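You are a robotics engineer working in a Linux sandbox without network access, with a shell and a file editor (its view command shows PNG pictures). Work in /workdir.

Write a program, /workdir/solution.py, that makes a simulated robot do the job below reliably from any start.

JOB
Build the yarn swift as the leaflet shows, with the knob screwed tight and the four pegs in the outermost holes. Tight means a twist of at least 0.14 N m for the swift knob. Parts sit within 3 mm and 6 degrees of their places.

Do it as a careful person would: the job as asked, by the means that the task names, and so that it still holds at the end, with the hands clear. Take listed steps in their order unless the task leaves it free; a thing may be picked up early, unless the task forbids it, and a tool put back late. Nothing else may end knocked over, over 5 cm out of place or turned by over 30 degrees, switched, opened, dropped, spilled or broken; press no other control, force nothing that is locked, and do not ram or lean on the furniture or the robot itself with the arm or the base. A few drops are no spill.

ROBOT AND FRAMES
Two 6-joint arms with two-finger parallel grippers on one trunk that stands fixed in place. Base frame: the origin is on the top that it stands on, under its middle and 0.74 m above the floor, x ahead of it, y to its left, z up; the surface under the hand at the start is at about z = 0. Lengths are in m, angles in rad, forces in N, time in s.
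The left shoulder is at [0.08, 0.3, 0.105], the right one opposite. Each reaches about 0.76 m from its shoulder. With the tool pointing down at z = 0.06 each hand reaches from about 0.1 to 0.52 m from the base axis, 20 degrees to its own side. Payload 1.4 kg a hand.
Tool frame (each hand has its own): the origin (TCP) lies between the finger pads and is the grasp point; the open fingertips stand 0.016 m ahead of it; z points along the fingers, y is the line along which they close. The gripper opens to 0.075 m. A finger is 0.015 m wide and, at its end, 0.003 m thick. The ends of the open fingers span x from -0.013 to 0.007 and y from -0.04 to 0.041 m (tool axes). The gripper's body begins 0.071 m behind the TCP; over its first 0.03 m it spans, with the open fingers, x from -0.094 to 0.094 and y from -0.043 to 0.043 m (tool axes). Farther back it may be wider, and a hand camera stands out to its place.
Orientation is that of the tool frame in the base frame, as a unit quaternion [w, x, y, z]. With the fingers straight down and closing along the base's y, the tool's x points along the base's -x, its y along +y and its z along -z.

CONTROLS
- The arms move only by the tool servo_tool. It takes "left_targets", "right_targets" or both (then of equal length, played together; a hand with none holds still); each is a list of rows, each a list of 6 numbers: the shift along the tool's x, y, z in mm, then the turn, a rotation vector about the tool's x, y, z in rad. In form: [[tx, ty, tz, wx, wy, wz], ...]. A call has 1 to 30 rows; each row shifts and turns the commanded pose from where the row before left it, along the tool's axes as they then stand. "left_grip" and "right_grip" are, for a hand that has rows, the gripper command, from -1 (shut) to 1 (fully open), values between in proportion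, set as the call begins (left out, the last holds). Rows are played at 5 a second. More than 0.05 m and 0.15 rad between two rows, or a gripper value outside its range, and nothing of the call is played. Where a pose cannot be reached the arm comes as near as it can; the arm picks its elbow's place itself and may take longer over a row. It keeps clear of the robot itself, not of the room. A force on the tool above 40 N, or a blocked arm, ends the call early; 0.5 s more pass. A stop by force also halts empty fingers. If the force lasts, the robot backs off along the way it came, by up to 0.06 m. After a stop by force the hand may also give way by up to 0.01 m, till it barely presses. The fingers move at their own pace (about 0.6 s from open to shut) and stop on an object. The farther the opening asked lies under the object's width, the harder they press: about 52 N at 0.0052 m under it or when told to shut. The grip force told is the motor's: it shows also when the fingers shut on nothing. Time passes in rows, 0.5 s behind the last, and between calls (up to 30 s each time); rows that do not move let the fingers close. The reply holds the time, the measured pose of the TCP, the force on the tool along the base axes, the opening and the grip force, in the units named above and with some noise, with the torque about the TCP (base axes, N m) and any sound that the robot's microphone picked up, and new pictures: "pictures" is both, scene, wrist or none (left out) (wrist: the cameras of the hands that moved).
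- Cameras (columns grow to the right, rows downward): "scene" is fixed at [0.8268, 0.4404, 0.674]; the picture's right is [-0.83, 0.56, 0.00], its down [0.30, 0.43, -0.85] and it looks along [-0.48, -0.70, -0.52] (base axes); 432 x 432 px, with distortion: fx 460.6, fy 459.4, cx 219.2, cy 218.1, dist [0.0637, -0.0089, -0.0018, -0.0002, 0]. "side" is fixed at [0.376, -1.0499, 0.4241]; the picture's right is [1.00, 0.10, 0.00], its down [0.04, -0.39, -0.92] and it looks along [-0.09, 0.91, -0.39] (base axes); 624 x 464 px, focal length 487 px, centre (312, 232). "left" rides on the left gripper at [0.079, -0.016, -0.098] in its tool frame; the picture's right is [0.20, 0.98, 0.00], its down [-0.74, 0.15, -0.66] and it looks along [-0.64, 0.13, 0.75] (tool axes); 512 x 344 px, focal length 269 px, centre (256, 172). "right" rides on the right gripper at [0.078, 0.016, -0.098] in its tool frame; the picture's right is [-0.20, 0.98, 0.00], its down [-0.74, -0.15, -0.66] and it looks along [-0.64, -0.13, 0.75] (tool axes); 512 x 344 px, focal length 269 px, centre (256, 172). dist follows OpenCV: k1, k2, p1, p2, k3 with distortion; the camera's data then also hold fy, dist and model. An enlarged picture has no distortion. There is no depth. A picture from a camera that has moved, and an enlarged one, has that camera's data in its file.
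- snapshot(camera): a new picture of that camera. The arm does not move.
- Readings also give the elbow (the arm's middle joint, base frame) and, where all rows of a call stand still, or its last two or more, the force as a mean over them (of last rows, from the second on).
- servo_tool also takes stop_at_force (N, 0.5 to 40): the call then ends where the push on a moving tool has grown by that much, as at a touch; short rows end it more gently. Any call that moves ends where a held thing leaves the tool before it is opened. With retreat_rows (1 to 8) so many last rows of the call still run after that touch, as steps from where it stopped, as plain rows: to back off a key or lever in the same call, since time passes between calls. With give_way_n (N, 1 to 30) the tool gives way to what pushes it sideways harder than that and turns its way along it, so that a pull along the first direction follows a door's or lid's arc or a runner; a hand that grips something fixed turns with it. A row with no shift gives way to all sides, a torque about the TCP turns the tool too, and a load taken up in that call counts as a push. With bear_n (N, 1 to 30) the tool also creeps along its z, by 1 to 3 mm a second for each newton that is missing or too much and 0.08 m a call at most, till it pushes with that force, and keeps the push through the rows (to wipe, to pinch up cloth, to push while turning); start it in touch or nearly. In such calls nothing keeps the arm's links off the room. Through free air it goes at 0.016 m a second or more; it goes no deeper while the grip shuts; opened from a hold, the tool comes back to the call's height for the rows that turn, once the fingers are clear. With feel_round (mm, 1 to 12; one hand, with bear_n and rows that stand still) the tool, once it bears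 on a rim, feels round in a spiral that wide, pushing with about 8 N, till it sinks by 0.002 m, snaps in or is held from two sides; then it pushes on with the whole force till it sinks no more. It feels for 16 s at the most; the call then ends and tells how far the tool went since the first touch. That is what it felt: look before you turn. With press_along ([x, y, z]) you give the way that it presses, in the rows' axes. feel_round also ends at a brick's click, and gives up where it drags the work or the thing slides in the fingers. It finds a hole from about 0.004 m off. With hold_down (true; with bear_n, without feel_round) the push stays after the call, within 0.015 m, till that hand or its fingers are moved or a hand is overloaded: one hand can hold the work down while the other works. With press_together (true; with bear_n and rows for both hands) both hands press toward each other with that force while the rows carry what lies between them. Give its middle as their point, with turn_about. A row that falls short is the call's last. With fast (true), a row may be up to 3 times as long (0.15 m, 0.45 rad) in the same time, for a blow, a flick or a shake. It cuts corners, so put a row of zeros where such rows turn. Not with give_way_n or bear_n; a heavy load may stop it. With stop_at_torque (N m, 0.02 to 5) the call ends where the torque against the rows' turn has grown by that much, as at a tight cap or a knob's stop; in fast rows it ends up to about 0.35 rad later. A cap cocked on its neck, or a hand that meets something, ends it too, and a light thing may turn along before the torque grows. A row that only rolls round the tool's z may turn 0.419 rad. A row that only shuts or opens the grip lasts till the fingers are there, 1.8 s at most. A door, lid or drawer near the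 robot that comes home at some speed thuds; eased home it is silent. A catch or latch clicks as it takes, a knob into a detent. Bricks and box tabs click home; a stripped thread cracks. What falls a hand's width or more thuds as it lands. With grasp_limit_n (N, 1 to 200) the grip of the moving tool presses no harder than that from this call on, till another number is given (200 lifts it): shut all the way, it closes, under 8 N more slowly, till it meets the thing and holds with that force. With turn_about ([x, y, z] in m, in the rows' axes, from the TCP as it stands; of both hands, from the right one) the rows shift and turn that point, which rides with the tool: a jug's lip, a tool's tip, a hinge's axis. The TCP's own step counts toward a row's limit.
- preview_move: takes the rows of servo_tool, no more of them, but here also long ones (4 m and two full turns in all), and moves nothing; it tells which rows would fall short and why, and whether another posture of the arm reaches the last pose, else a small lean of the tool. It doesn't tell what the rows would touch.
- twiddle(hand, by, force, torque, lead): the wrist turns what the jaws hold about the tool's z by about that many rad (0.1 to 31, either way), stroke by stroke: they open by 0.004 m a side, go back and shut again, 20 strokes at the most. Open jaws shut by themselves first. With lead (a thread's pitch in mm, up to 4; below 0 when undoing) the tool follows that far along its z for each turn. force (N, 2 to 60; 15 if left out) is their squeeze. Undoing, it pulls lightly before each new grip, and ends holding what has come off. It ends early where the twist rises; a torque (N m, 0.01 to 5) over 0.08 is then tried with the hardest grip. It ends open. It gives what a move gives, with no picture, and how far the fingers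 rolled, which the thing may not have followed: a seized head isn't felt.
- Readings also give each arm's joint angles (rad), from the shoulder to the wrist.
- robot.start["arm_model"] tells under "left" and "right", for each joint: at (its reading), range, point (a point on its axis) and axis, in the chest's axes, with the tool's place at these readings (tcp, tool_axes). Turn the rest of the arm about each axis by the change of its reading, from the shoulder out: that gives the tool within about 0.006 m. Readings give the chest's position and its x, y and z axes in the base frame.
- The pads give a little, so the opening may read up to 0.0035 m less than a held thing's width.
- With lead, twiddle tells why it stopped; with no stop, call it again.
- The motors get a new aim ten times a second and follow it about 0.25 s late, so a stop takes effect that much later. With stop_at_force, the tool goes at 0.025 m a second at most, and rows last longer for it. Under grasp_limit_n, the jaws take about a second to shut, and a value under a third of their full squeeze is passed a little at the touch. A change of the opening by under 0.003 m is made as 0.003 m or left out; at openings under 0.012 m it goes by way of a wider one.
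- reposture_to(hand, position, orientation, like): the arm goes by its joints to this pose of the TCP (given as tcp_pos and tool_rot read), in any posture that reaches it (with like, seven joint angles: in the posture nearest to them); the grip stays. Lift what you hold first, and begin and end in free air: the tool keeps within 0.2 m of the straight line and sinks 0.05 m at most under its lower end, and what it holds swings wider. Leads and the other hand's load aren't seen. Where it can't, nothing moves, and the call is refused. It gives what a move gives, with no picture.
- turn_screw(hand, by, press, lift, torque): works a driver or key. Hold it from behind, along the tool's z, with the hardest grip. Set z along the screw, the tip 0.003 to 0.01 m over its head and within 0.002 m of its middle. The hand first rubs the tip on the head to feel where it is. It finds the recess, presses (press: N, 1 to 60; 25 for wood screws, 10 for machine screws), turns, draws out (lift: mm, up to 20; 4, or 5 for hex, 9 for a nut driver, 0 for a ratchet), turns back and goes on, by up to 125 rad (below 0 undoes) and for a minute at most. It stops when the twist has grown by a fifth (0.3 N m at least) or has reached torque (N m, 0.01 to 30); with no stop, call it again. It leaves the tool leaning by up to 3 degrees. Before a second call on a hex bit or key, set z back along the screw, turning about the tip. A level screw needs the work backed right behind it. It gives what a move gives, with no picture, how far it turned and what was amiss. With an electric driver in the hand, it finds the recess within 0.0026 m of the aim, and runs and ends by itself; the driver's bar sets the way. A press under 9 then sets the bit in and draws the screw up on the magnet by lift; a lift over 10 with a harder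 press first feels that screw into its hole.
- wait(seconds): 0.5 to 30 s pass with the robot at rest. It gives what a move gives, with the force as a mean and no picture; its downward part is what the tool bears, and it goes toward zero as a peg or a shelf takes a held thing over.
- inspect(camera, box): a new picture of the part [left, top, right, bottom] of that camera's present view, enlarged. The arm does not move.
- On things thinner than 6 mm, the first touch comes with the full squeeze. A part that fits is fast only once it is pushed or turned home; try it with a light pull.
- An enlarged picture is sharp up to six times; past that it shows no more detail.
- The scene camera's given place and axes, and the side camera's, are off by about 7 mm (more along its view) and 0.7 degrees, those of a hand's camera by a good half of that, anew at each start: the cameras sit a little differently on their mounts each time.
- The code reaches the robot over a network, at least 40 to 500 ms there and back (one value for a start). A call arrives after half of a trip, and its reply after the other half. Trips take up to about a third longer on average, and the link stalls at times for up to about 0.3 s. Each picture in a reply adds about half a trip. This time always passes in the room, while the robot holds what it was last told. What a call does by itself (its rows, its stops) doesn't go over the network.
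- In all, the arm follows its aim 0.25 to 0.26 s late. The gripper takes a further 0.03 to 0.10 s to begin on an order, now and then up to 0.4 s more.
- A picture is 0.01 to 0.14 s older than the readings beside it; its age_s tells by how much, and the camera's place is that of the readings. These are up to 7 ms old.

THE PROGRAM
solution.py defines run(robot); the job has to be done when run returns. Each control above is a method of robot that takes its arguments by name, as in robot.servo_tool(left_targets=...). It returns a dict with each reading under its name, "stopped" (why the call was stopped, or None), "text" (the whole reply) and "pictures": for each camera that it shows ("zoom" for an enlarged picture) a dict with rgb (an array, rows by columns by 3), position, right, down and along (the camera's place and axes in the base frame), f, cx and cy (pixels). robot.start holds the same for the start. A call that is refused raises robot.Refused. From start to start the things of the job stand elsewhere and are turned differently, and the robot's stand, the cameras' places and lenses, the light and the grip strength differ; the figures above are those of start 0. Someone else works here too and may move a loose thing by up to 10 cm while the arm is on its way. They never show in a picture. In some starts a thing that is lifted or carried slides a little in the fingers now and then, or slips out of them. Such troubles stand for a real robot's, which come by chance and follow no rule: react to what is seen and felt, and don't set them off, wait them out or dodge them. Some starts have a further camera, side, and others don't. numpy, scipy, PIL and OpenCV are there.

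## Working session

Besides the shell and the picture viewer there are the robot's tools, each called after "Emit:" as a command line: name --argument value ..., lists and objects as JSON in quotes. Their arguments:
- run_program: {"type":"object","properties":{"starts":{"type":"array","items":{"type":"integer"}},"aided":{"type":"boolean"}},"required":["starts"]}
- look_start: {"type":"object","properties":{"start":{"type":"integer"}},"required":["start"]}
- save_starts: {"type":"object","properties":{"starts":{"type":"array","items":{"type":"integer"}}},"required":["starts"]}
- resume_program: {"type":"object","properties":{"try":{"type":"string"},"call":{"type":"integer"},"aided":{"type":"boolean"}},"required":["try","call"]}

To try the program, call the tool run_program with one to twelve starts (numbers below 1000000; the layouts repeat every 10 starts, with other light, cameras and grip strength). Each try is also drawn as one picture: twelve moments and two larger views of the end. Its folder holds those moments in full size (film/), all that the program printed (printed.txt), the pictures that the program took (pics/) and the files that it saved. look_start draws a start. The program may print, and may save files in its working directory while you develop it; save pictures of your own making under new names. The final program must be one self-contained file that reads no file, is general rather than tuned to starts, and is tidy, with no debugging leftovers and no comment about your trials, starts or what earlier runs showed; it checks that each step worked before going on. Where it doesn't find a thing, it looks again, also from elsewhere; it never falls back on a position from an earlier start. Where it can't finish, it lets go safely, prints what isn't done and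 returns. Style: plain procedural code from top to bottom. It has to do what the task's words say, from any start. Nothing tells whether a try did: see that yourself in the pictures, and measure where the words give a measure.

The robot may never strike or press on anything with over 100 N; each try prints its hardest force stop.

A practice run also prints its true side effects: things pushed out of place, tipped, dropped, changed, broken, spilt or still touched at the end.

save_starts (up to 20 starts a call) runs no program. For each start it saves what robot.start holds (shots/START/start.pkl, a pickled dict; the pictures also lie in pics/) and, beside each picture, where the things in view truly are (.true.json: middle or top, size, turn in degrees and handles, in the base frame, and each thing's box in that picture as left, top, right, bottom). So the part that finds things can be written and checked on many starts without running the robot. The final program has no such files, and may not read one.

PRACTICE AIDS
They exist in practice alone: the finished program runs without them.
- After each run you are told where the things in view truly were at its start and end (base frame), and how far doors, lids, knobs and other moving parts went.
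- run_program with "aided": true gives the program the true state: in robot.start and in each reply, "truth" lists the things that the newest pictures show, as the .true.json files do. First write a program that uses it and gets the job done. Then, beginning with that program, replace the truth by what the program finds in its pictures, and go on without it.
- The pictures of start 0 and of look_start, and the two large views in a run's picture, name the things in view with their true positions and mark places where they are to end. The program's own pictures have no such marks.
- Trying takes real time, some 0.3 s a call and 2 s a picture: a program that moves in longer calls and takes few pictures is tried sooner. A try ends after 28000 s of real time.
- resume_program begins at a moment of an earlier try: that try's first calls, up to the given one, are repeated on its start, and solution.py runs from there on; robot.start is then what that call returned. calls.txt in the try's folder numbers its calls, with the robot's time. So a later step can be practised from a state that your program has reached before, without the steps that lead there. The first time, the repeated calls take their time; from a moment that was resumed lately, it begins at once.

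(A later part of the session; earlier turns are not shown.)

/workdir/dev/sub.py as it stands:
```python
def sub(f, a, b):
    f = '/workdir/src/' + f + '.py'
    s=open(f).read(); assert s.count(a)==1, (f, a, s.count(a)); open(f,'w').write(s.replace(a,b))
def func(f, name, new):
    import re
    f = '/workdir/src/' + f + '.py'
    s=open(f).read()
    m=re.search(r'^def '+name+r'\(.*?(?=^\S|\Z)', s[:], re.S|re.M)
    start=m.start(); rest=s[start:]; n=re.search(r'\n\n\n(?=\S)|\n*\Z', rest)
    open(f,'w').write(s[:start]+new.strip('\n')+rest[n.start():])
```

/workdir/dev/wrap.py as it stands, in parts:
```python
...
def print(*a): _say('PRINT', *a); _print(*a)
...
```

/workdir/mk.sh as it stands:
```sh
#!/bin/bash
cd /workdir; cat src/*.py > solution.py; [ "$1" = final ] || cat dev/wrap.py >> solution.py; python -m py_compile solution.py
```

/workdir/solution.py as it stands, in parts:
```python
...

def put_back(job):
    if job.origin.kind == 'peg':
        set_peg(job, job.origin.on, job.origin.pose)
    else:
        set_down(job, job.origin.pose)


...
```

```bash
cd /workdir && ./mk.sh final && grep -n "truth\|open(\|pickle\|imwrite\|_say" solution.py; grep -n "#" solution.py | cut -c1-150; tail -25 solution.py; md5sum solution.py; cp solution.py /tmp/final_049.py
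```

```text
25:# ---------------------------------------------------------------- poses
93:# ---------------------------------------------------------------- the shapes of the kit and the fingers (in mm)
95:# What things are made of, and how that looks beside the mat: log red/green, log green/blue, log brightness.
194:# ---------------------------------------------------------------- fitting shapes to the edges in a picture
195:# A "body" is a shape with a pose in the camera's frame.
347:# ---------------------------------------------------------------- the scene: what is where
348:# Each thing has a pose on another thing (or in the room), the pose that was expected, and the doubt about that.
525:# ---------------------------------------------------------------- the arm
526:# The true joint angles are the readings plus the gears' backlash and a bias, which each picture renews. They
527:# trail the command by the friction's play and by a sag, which each free move renews.
731:# ---------------------------------------------------------------- finding the board and the parts
732:# Pictures are redrawn as seen from straight above, on a grid of cells in a given frame.
974:# ---------------------------------------------------------------- planning grips and ways
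1144:# ---------------------------------------------------------------- looking, taking and placing
1147:# The usual grip on each part: how far along it, how high, the tool's leans, and how deep the fingers reach round it.
1437:# ---------------------------------------------------------------- the job
1439:# What goes onto the bolt, in order: on what it rests, its seat there, the height of its half-lap, and its play.
1518:    # The fingertips are nearly where they are read, so what the bias shifts them by, it shifts the whole scene by.
    job.held = None
    set_fingers(job, min(job.width + 14 * MM, OPEN))


def run(robot):
    board, reply = find_board(robot)
    if board is None:
        print('not done: the board with the kit is not to be seen')
        return
    job, states, built = begin(robot, board, reply), [], False
    while not built and states.count(undone(job)) < 8:
        try:
            survey(job)
            built = not undone(job)
            if not built:
                build(job)
        except (Setback, robot.Refused) as setback:
            print(setback)
            free_hand(job)
        states.append(undone(job))
    print('the swift is built' if built else 'not done: ' + '; '.join(undone(job) or ['the last check']))
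    try:
        follow(job, rise_from(job, job.joints + job.bias, 0.28))
    except Setback as setback:
        print(setback)
c4ee78483521ce98769f915fd25bc990  solution.py
```

View /workdir/runs/046_start129/film.png

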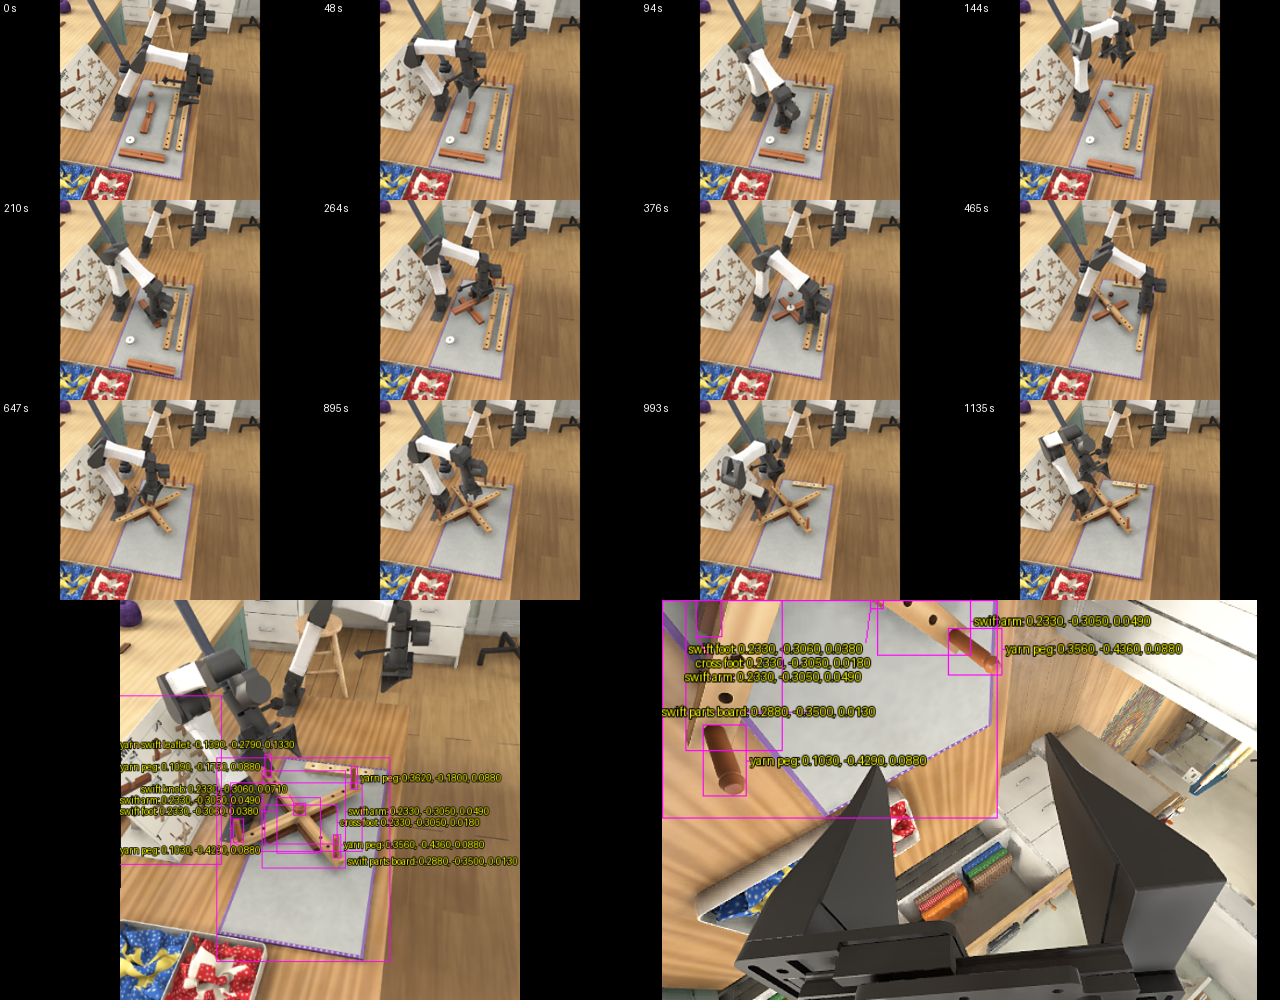

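```bash
cd /workdir && python - <<'EOF'
import sys; sys.path.insert(0,'dev')
from sub import *
sub('z_run',"""            put_back(job)
    except Setback as setback:""","""            put_back(job)
    except (Setback, job.robot.Refused) as setback:""")
sub('z_run',"""job.joints + job.bias, 0.28))
    except Setback as setback:""","""job.joints + job.bias, 0.28))
    except (Setback, robot.Refused) as setback:""")
EOF
./mk.sh final && cp solution.py /tmp/final_049.py && rm -rf /tmp/src_049 && cp -r src /tmp/src_049 && md5sum solution.py
```

```text
4af2ab96312d597bf2e9720f2756881a  solution.py
```

Emit:
run_program --starts '[2040,3151,4262,5373,6484,7595,8606,9717,10828,11939,23040,34157]'

```text
start 2040: the program ran to its end; ended at 1024 s after 511 calls; force stops 0; side effects: none; picture: runs/049_start2040/film.png
truly, at the start (base frame, m): swift foot middle [0.233, -0.35, 0.038], turned 90.0 degrees; cross foot middle [0.258, -0.59, 0.018], turned -180.0 degrees; nylon spacer middle [0.178, -0.515, 0.014], turned -90.0 degrees; swift arm middle [0.363, -0.335, 0.017], turned 90.0 degrees; swift arm middle [0.426, -0.335, 0.017], turned 90.0 degrees; yarn peg middle [0.388, -0.075, 0.056], turned -90.0 degrees; yarn peg middle [0.333, -0.075, 0.056], turned -90.0 degrees; yarn peg middle [0.278, -0.075, 0.056], turned -90.0 degrees; yarn peg middle [0.223, -0.075, 0.056], turned -90.0 degrees; swift knob middle [0.208, -0.175, 0.02], turned -90.0 degrees; swift parts board middle [0.288, -0.35, 0.013], turned 90.0 degrees
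truly, at the end (base frame, m): swift foot middle [0.231, -0.324, 0.038], turned 129.0 degrees; cross foot middle [0.231, -0.324, 0.018], turned -140.0 degrees; nylon spacer middle [0.231, -0.324, 0.034], turned -35.0 degrees; swift arm middle [0.231, -0.324, 0.049], turned 129.0 degrees; swift arm middle [0.231, -0.324, 0.049], turned 38.0 degrees; yarn peg middle [0.373, -0.213, 0.088], turned -111.0 degrees; yarn peg middle [0.118, -0.184, 0.088], turned -66.0 degrees; yarn peg middle [0.345, -0.464, 0.088], turned -174.0 degrees; yarn peg middle [0.09, -0.435, 0.088], turned 144.0 degrees; swift knob middle [0.231, -0.324, 0.071], turned -111.0 degrees; swift parts board middle [0.288, -0.35, 0.013], turned 90.0 degrees; yarn swift leaflet middle [-0.141, -0.308, 0.133], turned 95.0 degrees
the swift is built

start 3151: the program ran to its end; ended at 1092 s after 551 calls; force stops 0; side effects: none; picture: runs/049_start3151/film.png
truly, at the start (base frame, m): swift foot middle [0.233, -0.35, 0.038], turned 90.0 degrees; cross foot middle [0.258, -0.59, 0.018], turned -180.0 degrees; nylon spacer middle [0.178, -0.515, 0.014], turned -90.0 degrees; swift arm middle [0.363, -0.335, 0.017], turned 90.0 degrees; swift arm middle [0.426, -0.335, 0.017], turned 90.0 degrees; yarn peg middle [0.388, -0.075, 0.056], turned -90.0 degrees; yarn peg middle [0.333, -0.075, 0.056], turned -90.0 degrees; yarn peg middle [0.278, -0.075, 0.056], turned -90.0 degrees; yarn peg middle [0.223, -0.075, 0.056], turned -90.0 degrees; swift knob middle [0.208, -0.175, 0.02], turned -90.0 degrees; swift parts board middle [0.288, -0.35, 0.013], turned 90.0 degrees
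truly, at the end (base frame, m): swift foot middle [0.229, -0.292, 0.038], turned 47.0 degrees; cross foot middle [0.229, -0.292, 0.018], turned 138.0 degrees; nylon spacer middle [0.229, -0.292, 0.034], turned -27.0 degrees; swift arm middle [0.228, -0.293, 0.049], turned 47.0 degrees; swift arm middle [0.229, -0.293, 0.049], turned 138.0 degrees; yarn peg middle [0.351, -0.161, 0.088], turned -103.0 degrees; yarn peg middle [0.096, -0.171, 0.088], turned -58.0 degrees; yarn peg middle [0.361, -0.414, 0.088], turned -163.0 degrees; yarn peg middle [0.105, -0.423, 0.088], turned 136.0 degrees; swift knob middle [0.229, -0.292, 0.071], turned -29.0 degrees; swift parts board middle [0.288, -0.35, 0.013], turned 90.0 degrees; yarn swift leaflet middle [-0.14, -0.317, 0.133], turned 96.0 degrees
the swift is built

start 4262: the program ran to its end; ended at 1265 s after 544 calls; force stops 0; side effects: none; picture: runs/049_start4262/film.png
truly, at the start (base frame, m): swift foot middle [0.233, -0.3, 0.038], turned 90.0 degrees; cross foot middle [0.258, -0.54, 0.018], turned -180.0 degrees; nylon spacer middle [0.178, -0.465, 0.014], turned -90.0 degrees; swift arm middle [0.363, -0.285, 0.017], turned 90.0 degrees; swift arm middle [0.426, -0.285, 0.017], turned 90.0 degrees; yarn peg middle [0.388, -0.025, 0.056], turned -90.0 degrees; yarn peg middle [0.333, -0.025, 0.056], turned -90.0 degrees; yarn peg middle [0.278, -0.025, 0.056], turned -90.0 degrees; yarn peg middle [0.223, -0.025, 0.056], turned -90.0 degrees; swift knob middle [0.208, -0.125, 0.02], turned -90.0 degrees; swift parts board middle [0.288, -0.3, 0.013], turned 90.0 degrees
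truly, at the end (base frame, m): swift foot middle [0.228, -0.323, 0.038], turned 36.0 degrees; cross foot middle [0.228, -0.323, 0.018], turned 127.0 degrees; nylon spacer middle [0.227, -0.324, 0.034], turned -38.0 degrees; swift arm middle [0.228, -0.323, 0.049], turned 37.0 degrees; swift arm middle [0.227, -0.323, 0.049], turned 127.0 degrees; yarn peg middle [0.372, -0.216, 0.088], turned -113.0 degrees; yarn peg middle [0.12, -0.179, 0.088], turned -68.0 degrees; yarn peg middle [0.335, -0.467, 0.088], turned -174.0 degrees; yarn peg middle [0.083, -0.431, 0.088], turned 126.0 degrees; swift knob middle [0.228, -0.323, 0.071], turned 66.0 degrees; swift parts board middle [0.288, -0.3, 0.013], turned 90.0 degrees; yarn swift leaflet middle [-0.143, -0.288, 0.133], turned 98.0 degrees
the move was stopped: stopped in row 8 (right hand): the held thing left the tool; the commanded pose is now the measured one
the swift is built

start 5373: the program ran to its end; ended at 1140 s after 529 calls; force stops 0; side effects: none; picture: runs/049_start5373/film.png
truly, at the start (base frame, m): swift foot middle [0.233, -0.35, 0.038], turned 90.0 degrees; cross foot middle [0.258, -0.59, 0.018], turned 180.0 degrees; nylon spacer middle [0.178, -0.515, 0.014], turned -90.0 degrees; swift arm middle [0.363, -0.335, 0.017], turned 90.0 degrees; swift arm middle [0.426, -0.335, 0.017], turned 90.0 degrees; yarn peg middle [0.388, -0.075, 0.056], turned -90.0 degrees; yarn peg middle [0.333, -0.075, 0.056], turned -90.0 degrees; yarn peg middle [0.278, -0.075, 0.056], turned -90.0 degrees; yarn peg middle [0.223, -0.075, 0.056], turned -90.0 degrees; swift knob middle [0.208, -0.175, 0.02], turned -90.0 degrees; swift parts board middle [0.288, -0.35, 0.013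], turned 90.0 degrees
truly, at the end (base frame, m): swift foot middle [0.23, -0.328, 0.038], turned 127.0 degrees; cross foot middle [0.23, -0.328, 0.018], turned -141.0 degrees; nylon spacer middle [0.23, -0.328, 0.034], turned -37.0 degrees; swift arm middle [0.23, -0.328, 0.049], turned 128.0 degrees; swift arm middle [0.23, -0.328, 0.049], turned 38.0 degrees; yarn peg middle [0.372, -0.217, 0.088], turned -112.0 degrees; yarn peg middle [0.118, -0.187, 0.088], turned -67.0 degrees; yarn peg middle [0.34, -0.469, 0.088], turned -172.0 degrees; yarn peg middle [0.088, -0.437, 0.088], turned 143.0 degrees; swift knob middle [0.23, -0.328, 0.071], turned -53.0 degrees; swift parts board middle [0.288, -0.35, 0.013], turned 90.0 degrees; yarn swift leaflet middle [-0.143, -0.297, 0.133], turned 96.0 degrees
the swift is built

start 6484: the program ran to its end; ended at 1142 s after 531 calls; force stops 0; side effects: none; picture: runs/049_start6484/film.png
truly, at the start (base frame, m): swift foot middle [0.233, -0.3, 0.038], turned 90.0 degrees; cross foot middle [0.258, -0.54, 0.018], turned -180.0 degrees; nylon spacer middle [0.178, -0.465, 0.014], turned -90.0 degrees; swift arm middle [0.363, -0.285, 0.017], turned 90.0 degrees; swift arm middle [0.426, -0.285, 0.017], turned 90.0 degrees; yarn peg middle [0.388, -0.025, 0.056], turned -90.0 degrees; yarn peg middle [0.333, -0.025, 0.056], turned -90.0 degrees; yarn peg middle [0.278, -0.025, 0.056], turned -90.0 degrees; yarn peg middle [0.223, -0.025, 0.056], turned -90.0 degrees; swift knob middle [0.208, -0.125, 0.02], turned -90.0 degrees; swift parts board middle [0.288, -0.3, 0.013], turned 90.0 degrees; crate sign middle [0.179, 0.09, -0.203], turned 90.0 degrees; cross wall middle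 [0.211, -0.07, -0.217], turned 90.0 degrees
truly, at the end (base frame, m): swift foot middle [0.225, -0.304, 0.038], turned 39.0 degrees; cross foot middle [0.225, -0.304, 0.018], turned 131.0 degrees; nylon spacer middle [0.225, -0.303, 0.034], turned -35.0 degrees; swift arm middle [0.225, -0.304, 0.049], turned 41.0 degrees; swift arm middle [0.225, -0.303, 0.049], turned 132.0 degrees; yarn peg middle [0.361, -0.186, 0.088], turned -109.0 degrees; yarn peg middle [0.106, -0.168, 0.088], turned -62.0 degrees; yarn peg middle [0.345, -0.438, 0.088], turned -169.0 degrees; yarn peg middle [0.09, -0.421, 0.088], turned 146.0 degrees; swift knob middle [0.225, -0.304, 0.071], turned -35.0 degrees; swift parts board middle [0.288, -0.3, 0.013], turned 90.0 degrees; yarn swift leaflet middle [-0.139, -0.277, 0.133], turned 91.0 degrees; crate sign middle [0.179, 0.09, -0.203], turned 90.0 degrees
the swift is built

start 7595: the program ran to its end; ended at 1107 s after 538 calls; force stops 0; side effects: none; picture: runs/049_start7595/film.png
truly, at the start (base frame, m): swift foot middle [0.233, -0.3, 0.038], turned 90.0 degrees; cross foot middle [0.258, -0.54, 0.018], turned 180.0 degrees; nylon spacer middle [0.178, -0.465, 0.014], turned -90.0 degrees; swift arm middle [0.363, -0.285, 0.017], turned 90.0 degrees; swift arm middle [0.426, -0.285, 0.017], turned 90.0 degrees; yarn peg middle [0.388, -0.025, 0.056], turned -90.0 degrees; yarn peg middle [0.333, -0.025, 0.056], turned -90.0 degrees; yarn peg middle [0.278, -0.025, 0.056], turned -90.0 degrees; yarn peg middle [0.223, -0.025, 0.056], turned -90.0 degrees; swift knob middle [0.208, -0.125, 0.02], turned -90.0 degrees; swift parts board middle [0.288, -0.3, 0.013], turned 90.0 degrees
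truly, at the end (base frame, m): swift foot middle [0.231, -0.303, 0.038], turned 42.0 degrees; cross foot middle [0.231, -0.302, 0.018], turned 132.0 degrees; nylon spacer middle [0.231, -0.302, 0.034], turned -48.0 degrees; swift arm middle [0.231, -0.302, 0.049], turned 43.0 degrees; swift arm middle [0.231, -0.302, 0.049], turned 132.0 degrees; yarn peg middle [0.362, -0.178, 0.088], turned -107.0 degrees; yarn peg middle [0.11, -0.169, 0.088], turned -63.0 degrees; yarn peg middle [0.352, -0.436, 0.088], turned 177.0 degrees; yarn peg middle [0.1, -0.426, 0.088], turned 149.0 degrees; swift knob middle [0.231, -0.303, 0.071], turned -36.0 degrees; swift parts board middle [0.288, -0.3, 0.013], turned 90.0 degrees; yarn swift leaflet middle [-0.142, -0.312, 0.133], turned 91.0 degrees
the move was stopped: stopped in row 6 (right hand): the held thing left the tool; the commanded pose is now the measured one
the swift is built

start 8606: the program ran to its end; ended at 1042 s after 506 calls; force stops 0; side effects: none; picture: runs/049_start8606/film.png
truly, at the start (base frame, m): swift foot middle [0.233, -0.35, 0.038], turned 90.0 degrees; cross foot middle [0.258, -0.59, 0.018], turned -180.0 degrees; nylon spacer middle [0.178, -0.515, 0.014], turned -90.0 degrees; swift arm middle [0.363, -0.335, 0.017], turned 90.0 degrees; swift arm middle [0.426, -0.335, 0.017], turned 90.0 degrees; yarn peg middle [0.388, -0.075, 0.056], turned -90.0 degrees; yarn peg middle [0.333, -0.075, 0.056], turned -90.0 degrees; yarn peg middle [0.278, -0.075, 0.056], turned -90.0 degrees; yarn peg middle [0.223, -0.075, 0.056], turned -90.0 degrees; swift knob middle [0.208, -0.175, 0.02], turned -90.0 degrees; swift parts board middle [0.288, -0.35, 0.013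], turned 90.0 degrees
truly, at the end (base frame, m): swift foot middle [0.23, -0.327, 0.038], turned 126.0 degrees; cross foot middle [0.23, -0.327, 0.018], turned -142.0 degrees; nylon spacer middle [0.229, -0.327, 0.034], turned -38.0 degrees; swift arm middle [0.229, -0.327, 0.049], turned 127.0 degrees; swift arm middle [0.229, -0.327, 0.049], turned 37.0 degrees; yarn peg middle [0.373, -0.218, 0.088], turned -113.0 degrees; yarn peg middle [0.122, -0.182, 0.088], turned -68.0 degrees; yarn peg middle [0.337, -0.472, 0.088], turned -174.0 degrees; yarn peg middle [0.086, -0.436, 0.088], turned 142.0 degrees; swift knob middle [0.23, -0.327, 0.071], turned -55.0 degrees; swift parts board middle [0.288, -0.35, 0.013], turned 90.0 degrees; yarn swift leaflet middle [-0.141, -0.301, 0.133], turned 92.0 degrees
the swift is built

start 9717: the program ran to its end; ended at 1035 s after 518 calls; force stops 0; side effects: none; picture: runs/049_start9717/film.png
truly, at the start (base frame, m): swift foot middle [0.233, -0.3, 0.038], turned 90.0 degrees; cross foot middle [0.258, -0.54, 0.018], turned 180.0 degrees; nylon spacer middle [0.178, -0.465, 0.014], turned -90.0 degrees; swift arm middle [0.363, -0.285, 0.017], turned 90.0 degrees; swift arm middle [0.426, -0.285, 0.017], turned 90.0 degrees; yarn peg middle [0.388, -0.025, 0.056], turned -90.0 degrees; yarn peg middle [0.333, -0.025, 0.056], turned -90.0 degrees; yarn peg middle [0.278, -0.025, 0.056], turned -90.0 degrees; yarn peg middle [0.223, -0.025, 0.056], turned -90.0 degrees; swift knob middle [0.208, -0.125, 0.02], turned -90.0 degrees; swift parts board middle [0.288, -0.3, 0.013], turned 90.0 degrees
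truly, at the end (base frame, m): swift foot middle [0.228, -0.291, 0.038], turned 46.0 degrees; cross foot middle [0.228, -0.29, 0.018], turned 136.0 degrees; nylon spacer middle [0.228, -0.291, 0.034], turned -44.0 degrees; swift arm middle [0.228, -0.291, 0.049], turned 46.0 degrees; swift arm middle [0.228, -0.291, 0.049], turned 136.0 degrees; yarn peg middle [0.354, -0.162, 0.088], turned -104.0 degrees; yarn peg middle [0.098, -0.167, 0.088], turned -58.0 degrees; yarn peg middle [0.359, -0.416, 0.088], turned -163.0 degrees; yarn peg middle [0.103, -0.42, 0.088], turned 136.0 degrees; swift knob middle [0.228, -0.291, 0.071], turned -32.0 degrees; swift parts board middle [0.288, -0.3, 0.013], turned 90.0 degrees; yarn swift leaflet middle [-0.137, -0.278, 0.133], turned 82.0 degrees
the swift is built

start 10828: the program ran to its end; ended at 999 s after 492 calls; force stops 0; side effects: none; picture: runs/049_start10828/film.png
truly, at the start (base frame, m): swift foot middle [0.233, -0.3, 0.038], turned 90.0 degrees; cross foot middle [0.258, -0.54, 0.018], turned -180.0 degrees; nylon spacer middle [0.178, -0.465, 0.014], turned -90.0 degrees; swift arm middle [0.363, -0.285, 0.017], turned 90.0 degrees; swift arm middle [0.426, -0.285, 0.017], turned 90.0 degrees; yarn peg middle [0.388, -0.025, 0.056], turned -90.0 degrees; yarn peg middle [0.333, -0.025, 0.056], turned -90.0 degrees; yarn peg middle [0.278, -0.025, 0.056], turned -90.0 degrees; yarn peg middle [0.223, -0.025, 0.056], turned -90.0 degrees; swift knob middle [0.208, -0.125, 0.02], turned -90.0 degrees; swift parts board middle [0.288, -0.3, 0.013], turned 90.0 degrees
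truly, at the end (base frame, m): swift foot middle [0.228, -0.303, 0.038], turned 40.0 degrees; cross foot middle [0.228, -0.303, 0.018], turned 132.0 degrees; nylon spacer middle [0.228, -0.303, 0.034], turned -33.0 degrees; swift arm middle [0.228, -0.303, 0.049], turned 41.0 degrees; swift arm middle [0.228, -0.303, 0.049], turned 132.0 degrees; yarn peg middle [0.364, -0.184, 0.088], turned -109.0 degrees; yarn peg middle [0.107, -0.17, 0.088], turned -63.0 degrees; yarn peg middle [0.349, -0.437, 0.088], turned -168.0 degrees; yarn peg middle [0.093, -0.422, 0.088], turned 131.0 degrees; swift knob middle [0.228, -0.303, 0.071], turned -35.0 degrees; swift parts board middle [0.288, -0.3, 0.013], turned 90.0 degrees; yarn swift leaflet middle [-0.14, -0.32, 0.133], turned 96.0 degrees
the swift is built

start 11939: the program ran to its end; ended at 981 s after 495 calls; force stops 0; side effects: none; picture: runs/049_start11939/film.png
truly, at the start (base frame, m): swift foot middle [0.233, -0.35, 0.038], turned 90.0 degrees; cross foot middle [0.258, -0.59, 0.018], turned -180.0 degrees; nylon spacer middle [0.178, -0.515, 0.014], turned -90.0 degrees; swift arm middle [0.363, -0.335, 0.017], turned 90.0 degrees; swift arm middle [0.426, -0.335, 0.017], turned 90.0 degrees; yarn peg middle [0.388, -0.075, 0.056], turned -90.0 degrees; yarn peg middle [0.333, -0.075, 0.056], turned -90.0 degrees; yarn peg middle [0.278, -0.075, 0.056], turned -90.0 degrees; yarn peg middle [0.223, -0.075, 0.056], turned -90.0 degrees; swift knob middle [0.208, -0.175, 0.02], turned -90.0 degrees; swift parts board middle [0.288, -0.35, 0.013], turned 90.0 degrees
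truly, at the end (base frame, m): swift foot middle [0.231, -0.312, 0.038], turned 127.0 degrees; cross foot middle [0.231, -0.312, 0.018], turned -142.0 degrees; nylon spacer middle [0.231, -0.313, 0.034], turned -37.0 degrees; swift arm middle [0.23, -0.312, 0.049], turned 128.0 degrees; swift arm middle [0.23, -0.312, 0.049], turned 38.0 degrees; yarn peg middle [0.372, -0.201, 0.088], turned -112.0 degrees; yarn peg middle [0.12, -0.17, 0.088], turned -52.0 degrees; yarn peg middle [0.341, -0.455, 0.088], turned -172.0 degrees; yarn peg middle [0.089, -0.424, 0.088], turned 143.0 degrees; swift knob middle [0.231, -0.312, 0.071], turned -37.0 degrees; swift parts board middle [0.288, -0.35, 0.013], turned 90.0 degrees; yarn swift leaflet middle [-0.139, -0.279, 0.133], turned 88.0 degrees
the swift is built

start 23040: the program ran to its end; ended at 1082 s after 524 calls; force stops 0; side effects: none; picture: runs/049_start23040/film.png
truly, at the start (base frame, m): swift foot middle [0.233, -0.35, 0.038], turned 90.0 degrees; cross foot middle [0.258, -0.59, 0.018], turned -180.0 degrees; nylon spacer middle [0.178, -0.515, 0.014], turned -90.0 degrees; swift arm middle [0.363, -0.335, 0.017], turned 90.0 degrees; swift arm middle [0.426, -0.335, 0.017], turned 90.0 degrees; yarn peg middle [0.388, -0.075, 0.056], turned -90.0 degrees; yarn peg middle [0.333, -0.075, 0.056], turned -90.0 degrees; yarn peg middle [0.278, -0.075, 0.056], turned -90.0 degrees; yarn peg middle [0.223, -0.075, 0.056], turned -90.0 degrees; swift knob middle [0.208, -0.175, 0.02], turned -90.0 degrees; swift parts board middle [0.288, -0.35, 0.013], turned 90.0 degrees
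truly, at the end (base frame, m): swift foot middle [0.234, -0.295, 0.038], turned -137.0 degrees; cross foot middle [0.234, -0.295, 0.018], turned -46.0 degrees; nylon spacer middle [0.234, -0.295, 0.034], turned -31.0 degrees; swift arm middle [0.233, -0.295, 0.049], turned 45.0 degrees; swift arm middle [0.233, -0.295, 0.049], turned 134.0 degrees; yarn peg middle [0.361, -0.168, 0.088], turned -105.0 degrees; yarn peg middle [0.109, -0.165, 0.088], turned -61.0 degrees; yarn peg middle [0.357, -0.426, 0.088], turned -150.0 degrees; yarn peg middle [0.106, -0.423, 0.088], turned 150.0 degrees; swift knob middle [0.234, -0.295, 0.071], turned -32.0 degrees; swift parts board middle [0.288, -0.35, 0.013], turned 90.0 degrees; yarn swift leaflet middle [-0.141, -0.308, 0.133], turned 95.0 degrees
the foot is not where it was
the swift is built

start 34157: the program ran to its end; ended at 1153 s after 544 calls; force stops 0; side effects: none; picture: runs/049_start34157/film.png
truly, at the start (base frame, m): swift foot middle [0.233, -0.3, 0.038], turned 90.0 degrees; cross foot middle [0.258, -0.54, 0.018], turned 180.0 degrees; nylon spacer middle [0.178, -0.465, 0.014], turned -90.0 degrees; swift arm middle [0.363, -0.285, 0.017], turned 90.0 degrees; swift arm middle [0.426, -0.285, 0.017], turned 90.0 degrees; yarn peg middle [0.388, -0.025, 0.056], turned -90.0 degrees; yarn peg middle [0.333, -0.025, 0.056], turned -90.0 degrees; yarn peg middle [0.278, -0.025, 0.056], turned -90.0 degrees; yarn peg middle [0.223, -0.025, 0.056], turned -90.0 degrees; swift knob middle [0.208, -0.125, 0.02], turned -90.0 degrees; swift parts board middle [0.288, -0.3, 0.013], turned 90.0 degrees
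truly, at the end (base frame, m): swift foot middle [0.227, -0.287, 0.038], turned 46.0 degrees; cross foot middle [0.227, -0.287, 0.018], turned 138.0 degrees; nylon spacer middle [0.226, -0.287, 0.034], turned -42.0 degrees; swift arm middle [0.226, -0.287, 0.049], turned 48.0 degrees; swift arm middle [0.226, -0.287, 0.049], turned 138.0 degrees; yarn peg middle [0.346, -0.153, 0.088], turned -102.0 degrees; yarn peg middle [0.092, -0.168, 0.088], turned -57.0 degrees; yarn peg middle [0.361, -0.407, 0.088], turned -161.0 degrees; yarn peg middle [0.106, -0.421, 0.088], turned 138.0 degrees; swift knob middle [0.227, -0.287, 0.071], turned -29.0 degrees; swift parts board middle [0.288, -0.3, 0.013], turned 90.0 degrees; yarn swift leaflet middle [-0.137, -0.278, 0.133], turned 82.0 degrees
the cross foot is not where it was
a peg is not to be seen
the swift is built
```

View /workdir/runs/049_start4262/film.png

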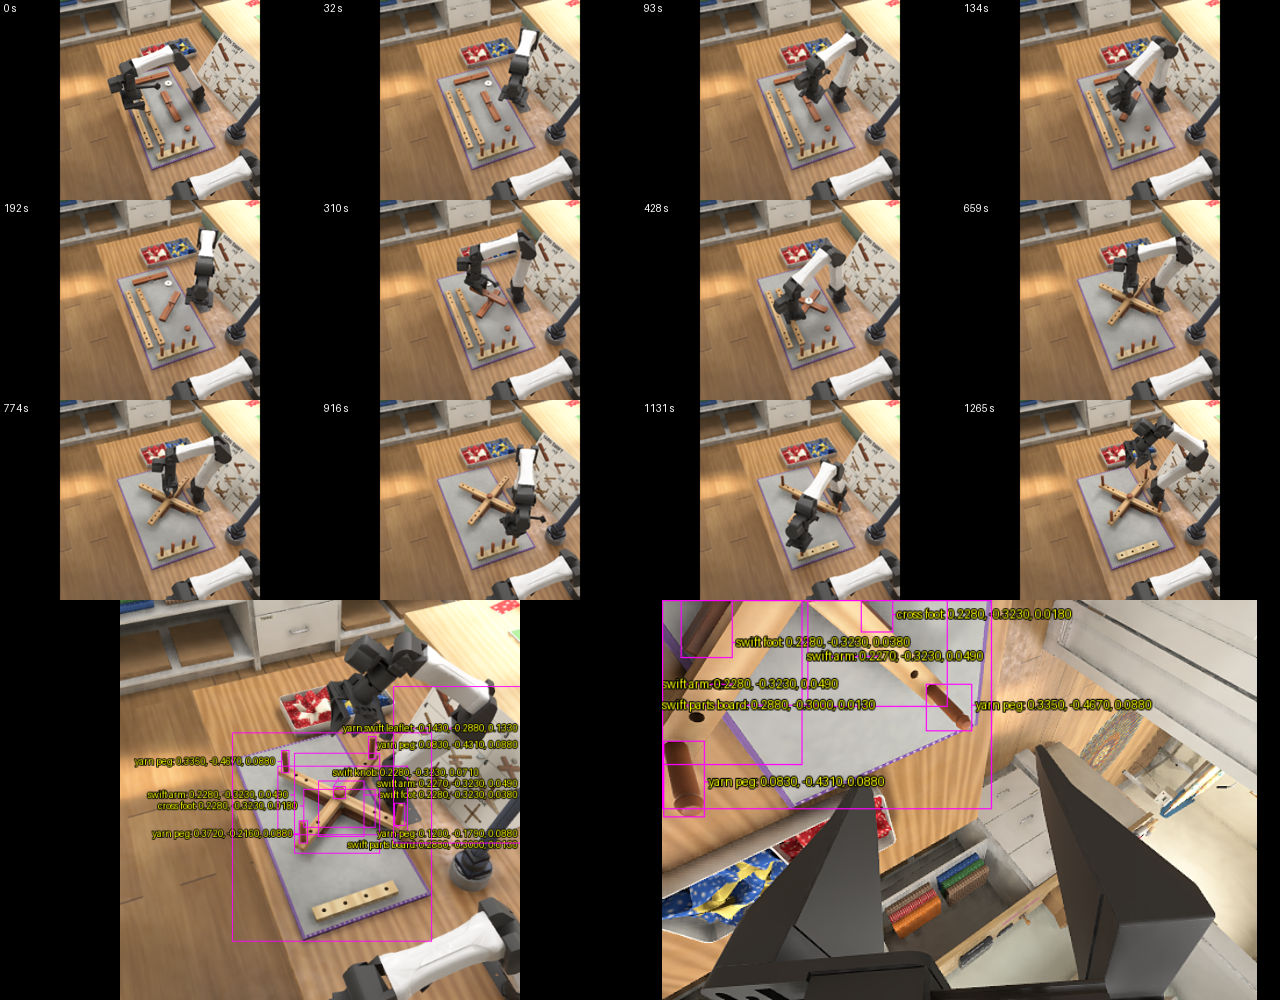

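```bash
cd /workdir && for s in 4262 7595 34157; do echo == $s; grep -v "servo_tool$" runs/049_start$s/calls.txt | head -24 | tr '\n' ';'; echo; ls runs/049_start$s/pics | wc -l; done; ls runs/049_start4262/pics | head -70 | tr '\n' ' '
```

```text
== 4262
3 5.4 s reposture_to;27 85.6 s reposture_to;50 137.3 s reposture_to;64 167.5 s reposture_to;88 245.7 s reposture_to;108 285.0 s reposture_to;150 361.0 s reposture_to;182 417.9 s reposture_to;213 479.3 s reposture_to;246 543.5 s reposture_to;388 909.2 s reposture_to;415 966.1 s reposture_to;451 1044.5 s reposture_to;486 1114.0 s reposture_to;520 1183.5 s reposture_to;
380
== 7595
3 4.9 s reposture_to;27 78.6 s reposture_to;47 119.4 s reposture_to;63 149.3 s reposture_to;87 221.3 s reposture_to;123 277.0 s reposture_to;159 331.6 s reposture_to;208 405.2 s reposture_to;239 458.8 s reposture_to;393 806.4 s reposture_to;428 871.1 s reposture_to;454 925.1 s reposture_to;479 970.3 s reposture_to;514 1031.3 s reposture_to;
378
== 34157
3 4.8 s reposture_to;27 78.2 s reposture_to;47 117.4 s reposture_to;53 132.1 s reposture_to;77 203.9 s reposture_to;113 260.3 s reposture_to;147 310.7 s reposture_to;178 361.3 s reposture_to;221 427.1 s reposture_to;373 774.8 s reposture_to;401 826.8 s reposture_to;436 893.5 s reposture_to;465 948.6 s reposture_to;494 999.0 s reposture_to;521 1080.7 s reposture_to;
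382
000_left.json 000_left.png 000_right.json 000_right.png 000_scene.json 000_scene.png 000_side.json 000_side.png 007_right.json 007_right.png 010_right.json 010_right.png 013_right.json 013_right.png 016_right.json 016_right.png 018_right.json 018_right.png 021_right.json 021_right.png 024_right.json 024_right.png 027_right.json 027_right.png 032_right.json 032_right.png 036_right.json 036_right.png 045_right.json 045_right.png 047_right.json 047_right.png 055_right.json 055_right.png 057_right.json 057_right.png 060_right.json 060_right.png 064_right.json 064_right.png 068_right.json 068_right.png 073_right.json 073_right.png 075_right.json 075_right.png 079_right.json 079_right.png 081_right.json 081_right.png 090_right.json 090_right.png 092_right.json 092_right.png 095_right.json 095_right.png 097_right.json 097_right.png 100_right.json 100_right.png 102_right.json 102_right.png 105_right.json 105_right.png 107_right.json 107_right.png 111_right.json 111_right.png 115_right.json 115_right.png 
```

```bash
cd /workdir && python - <<'EOF'
import cv2, numpy as np, glob
rows=[]
for s,lo in ((4262,55),(7595,52)):
    fs=[f for f in sorted(glob.glob(f'runs/049_start{s}/pics/*_right.png')) if int(f.split('/')[-1][:3])>=lo][2:6]
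    print(fs)
    rows.append(np.hstack([cv2.resize(cv2.imread(f),None,fx=0.5,fy=0.5) for f in fs]))
cv2.imwrite('/tmp/o.png',np.vstack(rows))
EOF
```

```text
['runs/049_start4262/pics/060_right.png', 'runs/049_start4262/pics/064_right.png', 'runs/049_start4262/pics/068_right.png', 'runs/049_start4262/pics/073_right.png']
['runs/049_start7595/pics/064_right.png', 'runs/049_start7595/pics/066_right.png', 'runs/049_start7595/pics/072_right.png', 'runs/049_start7595/pics/074_right.png']
```

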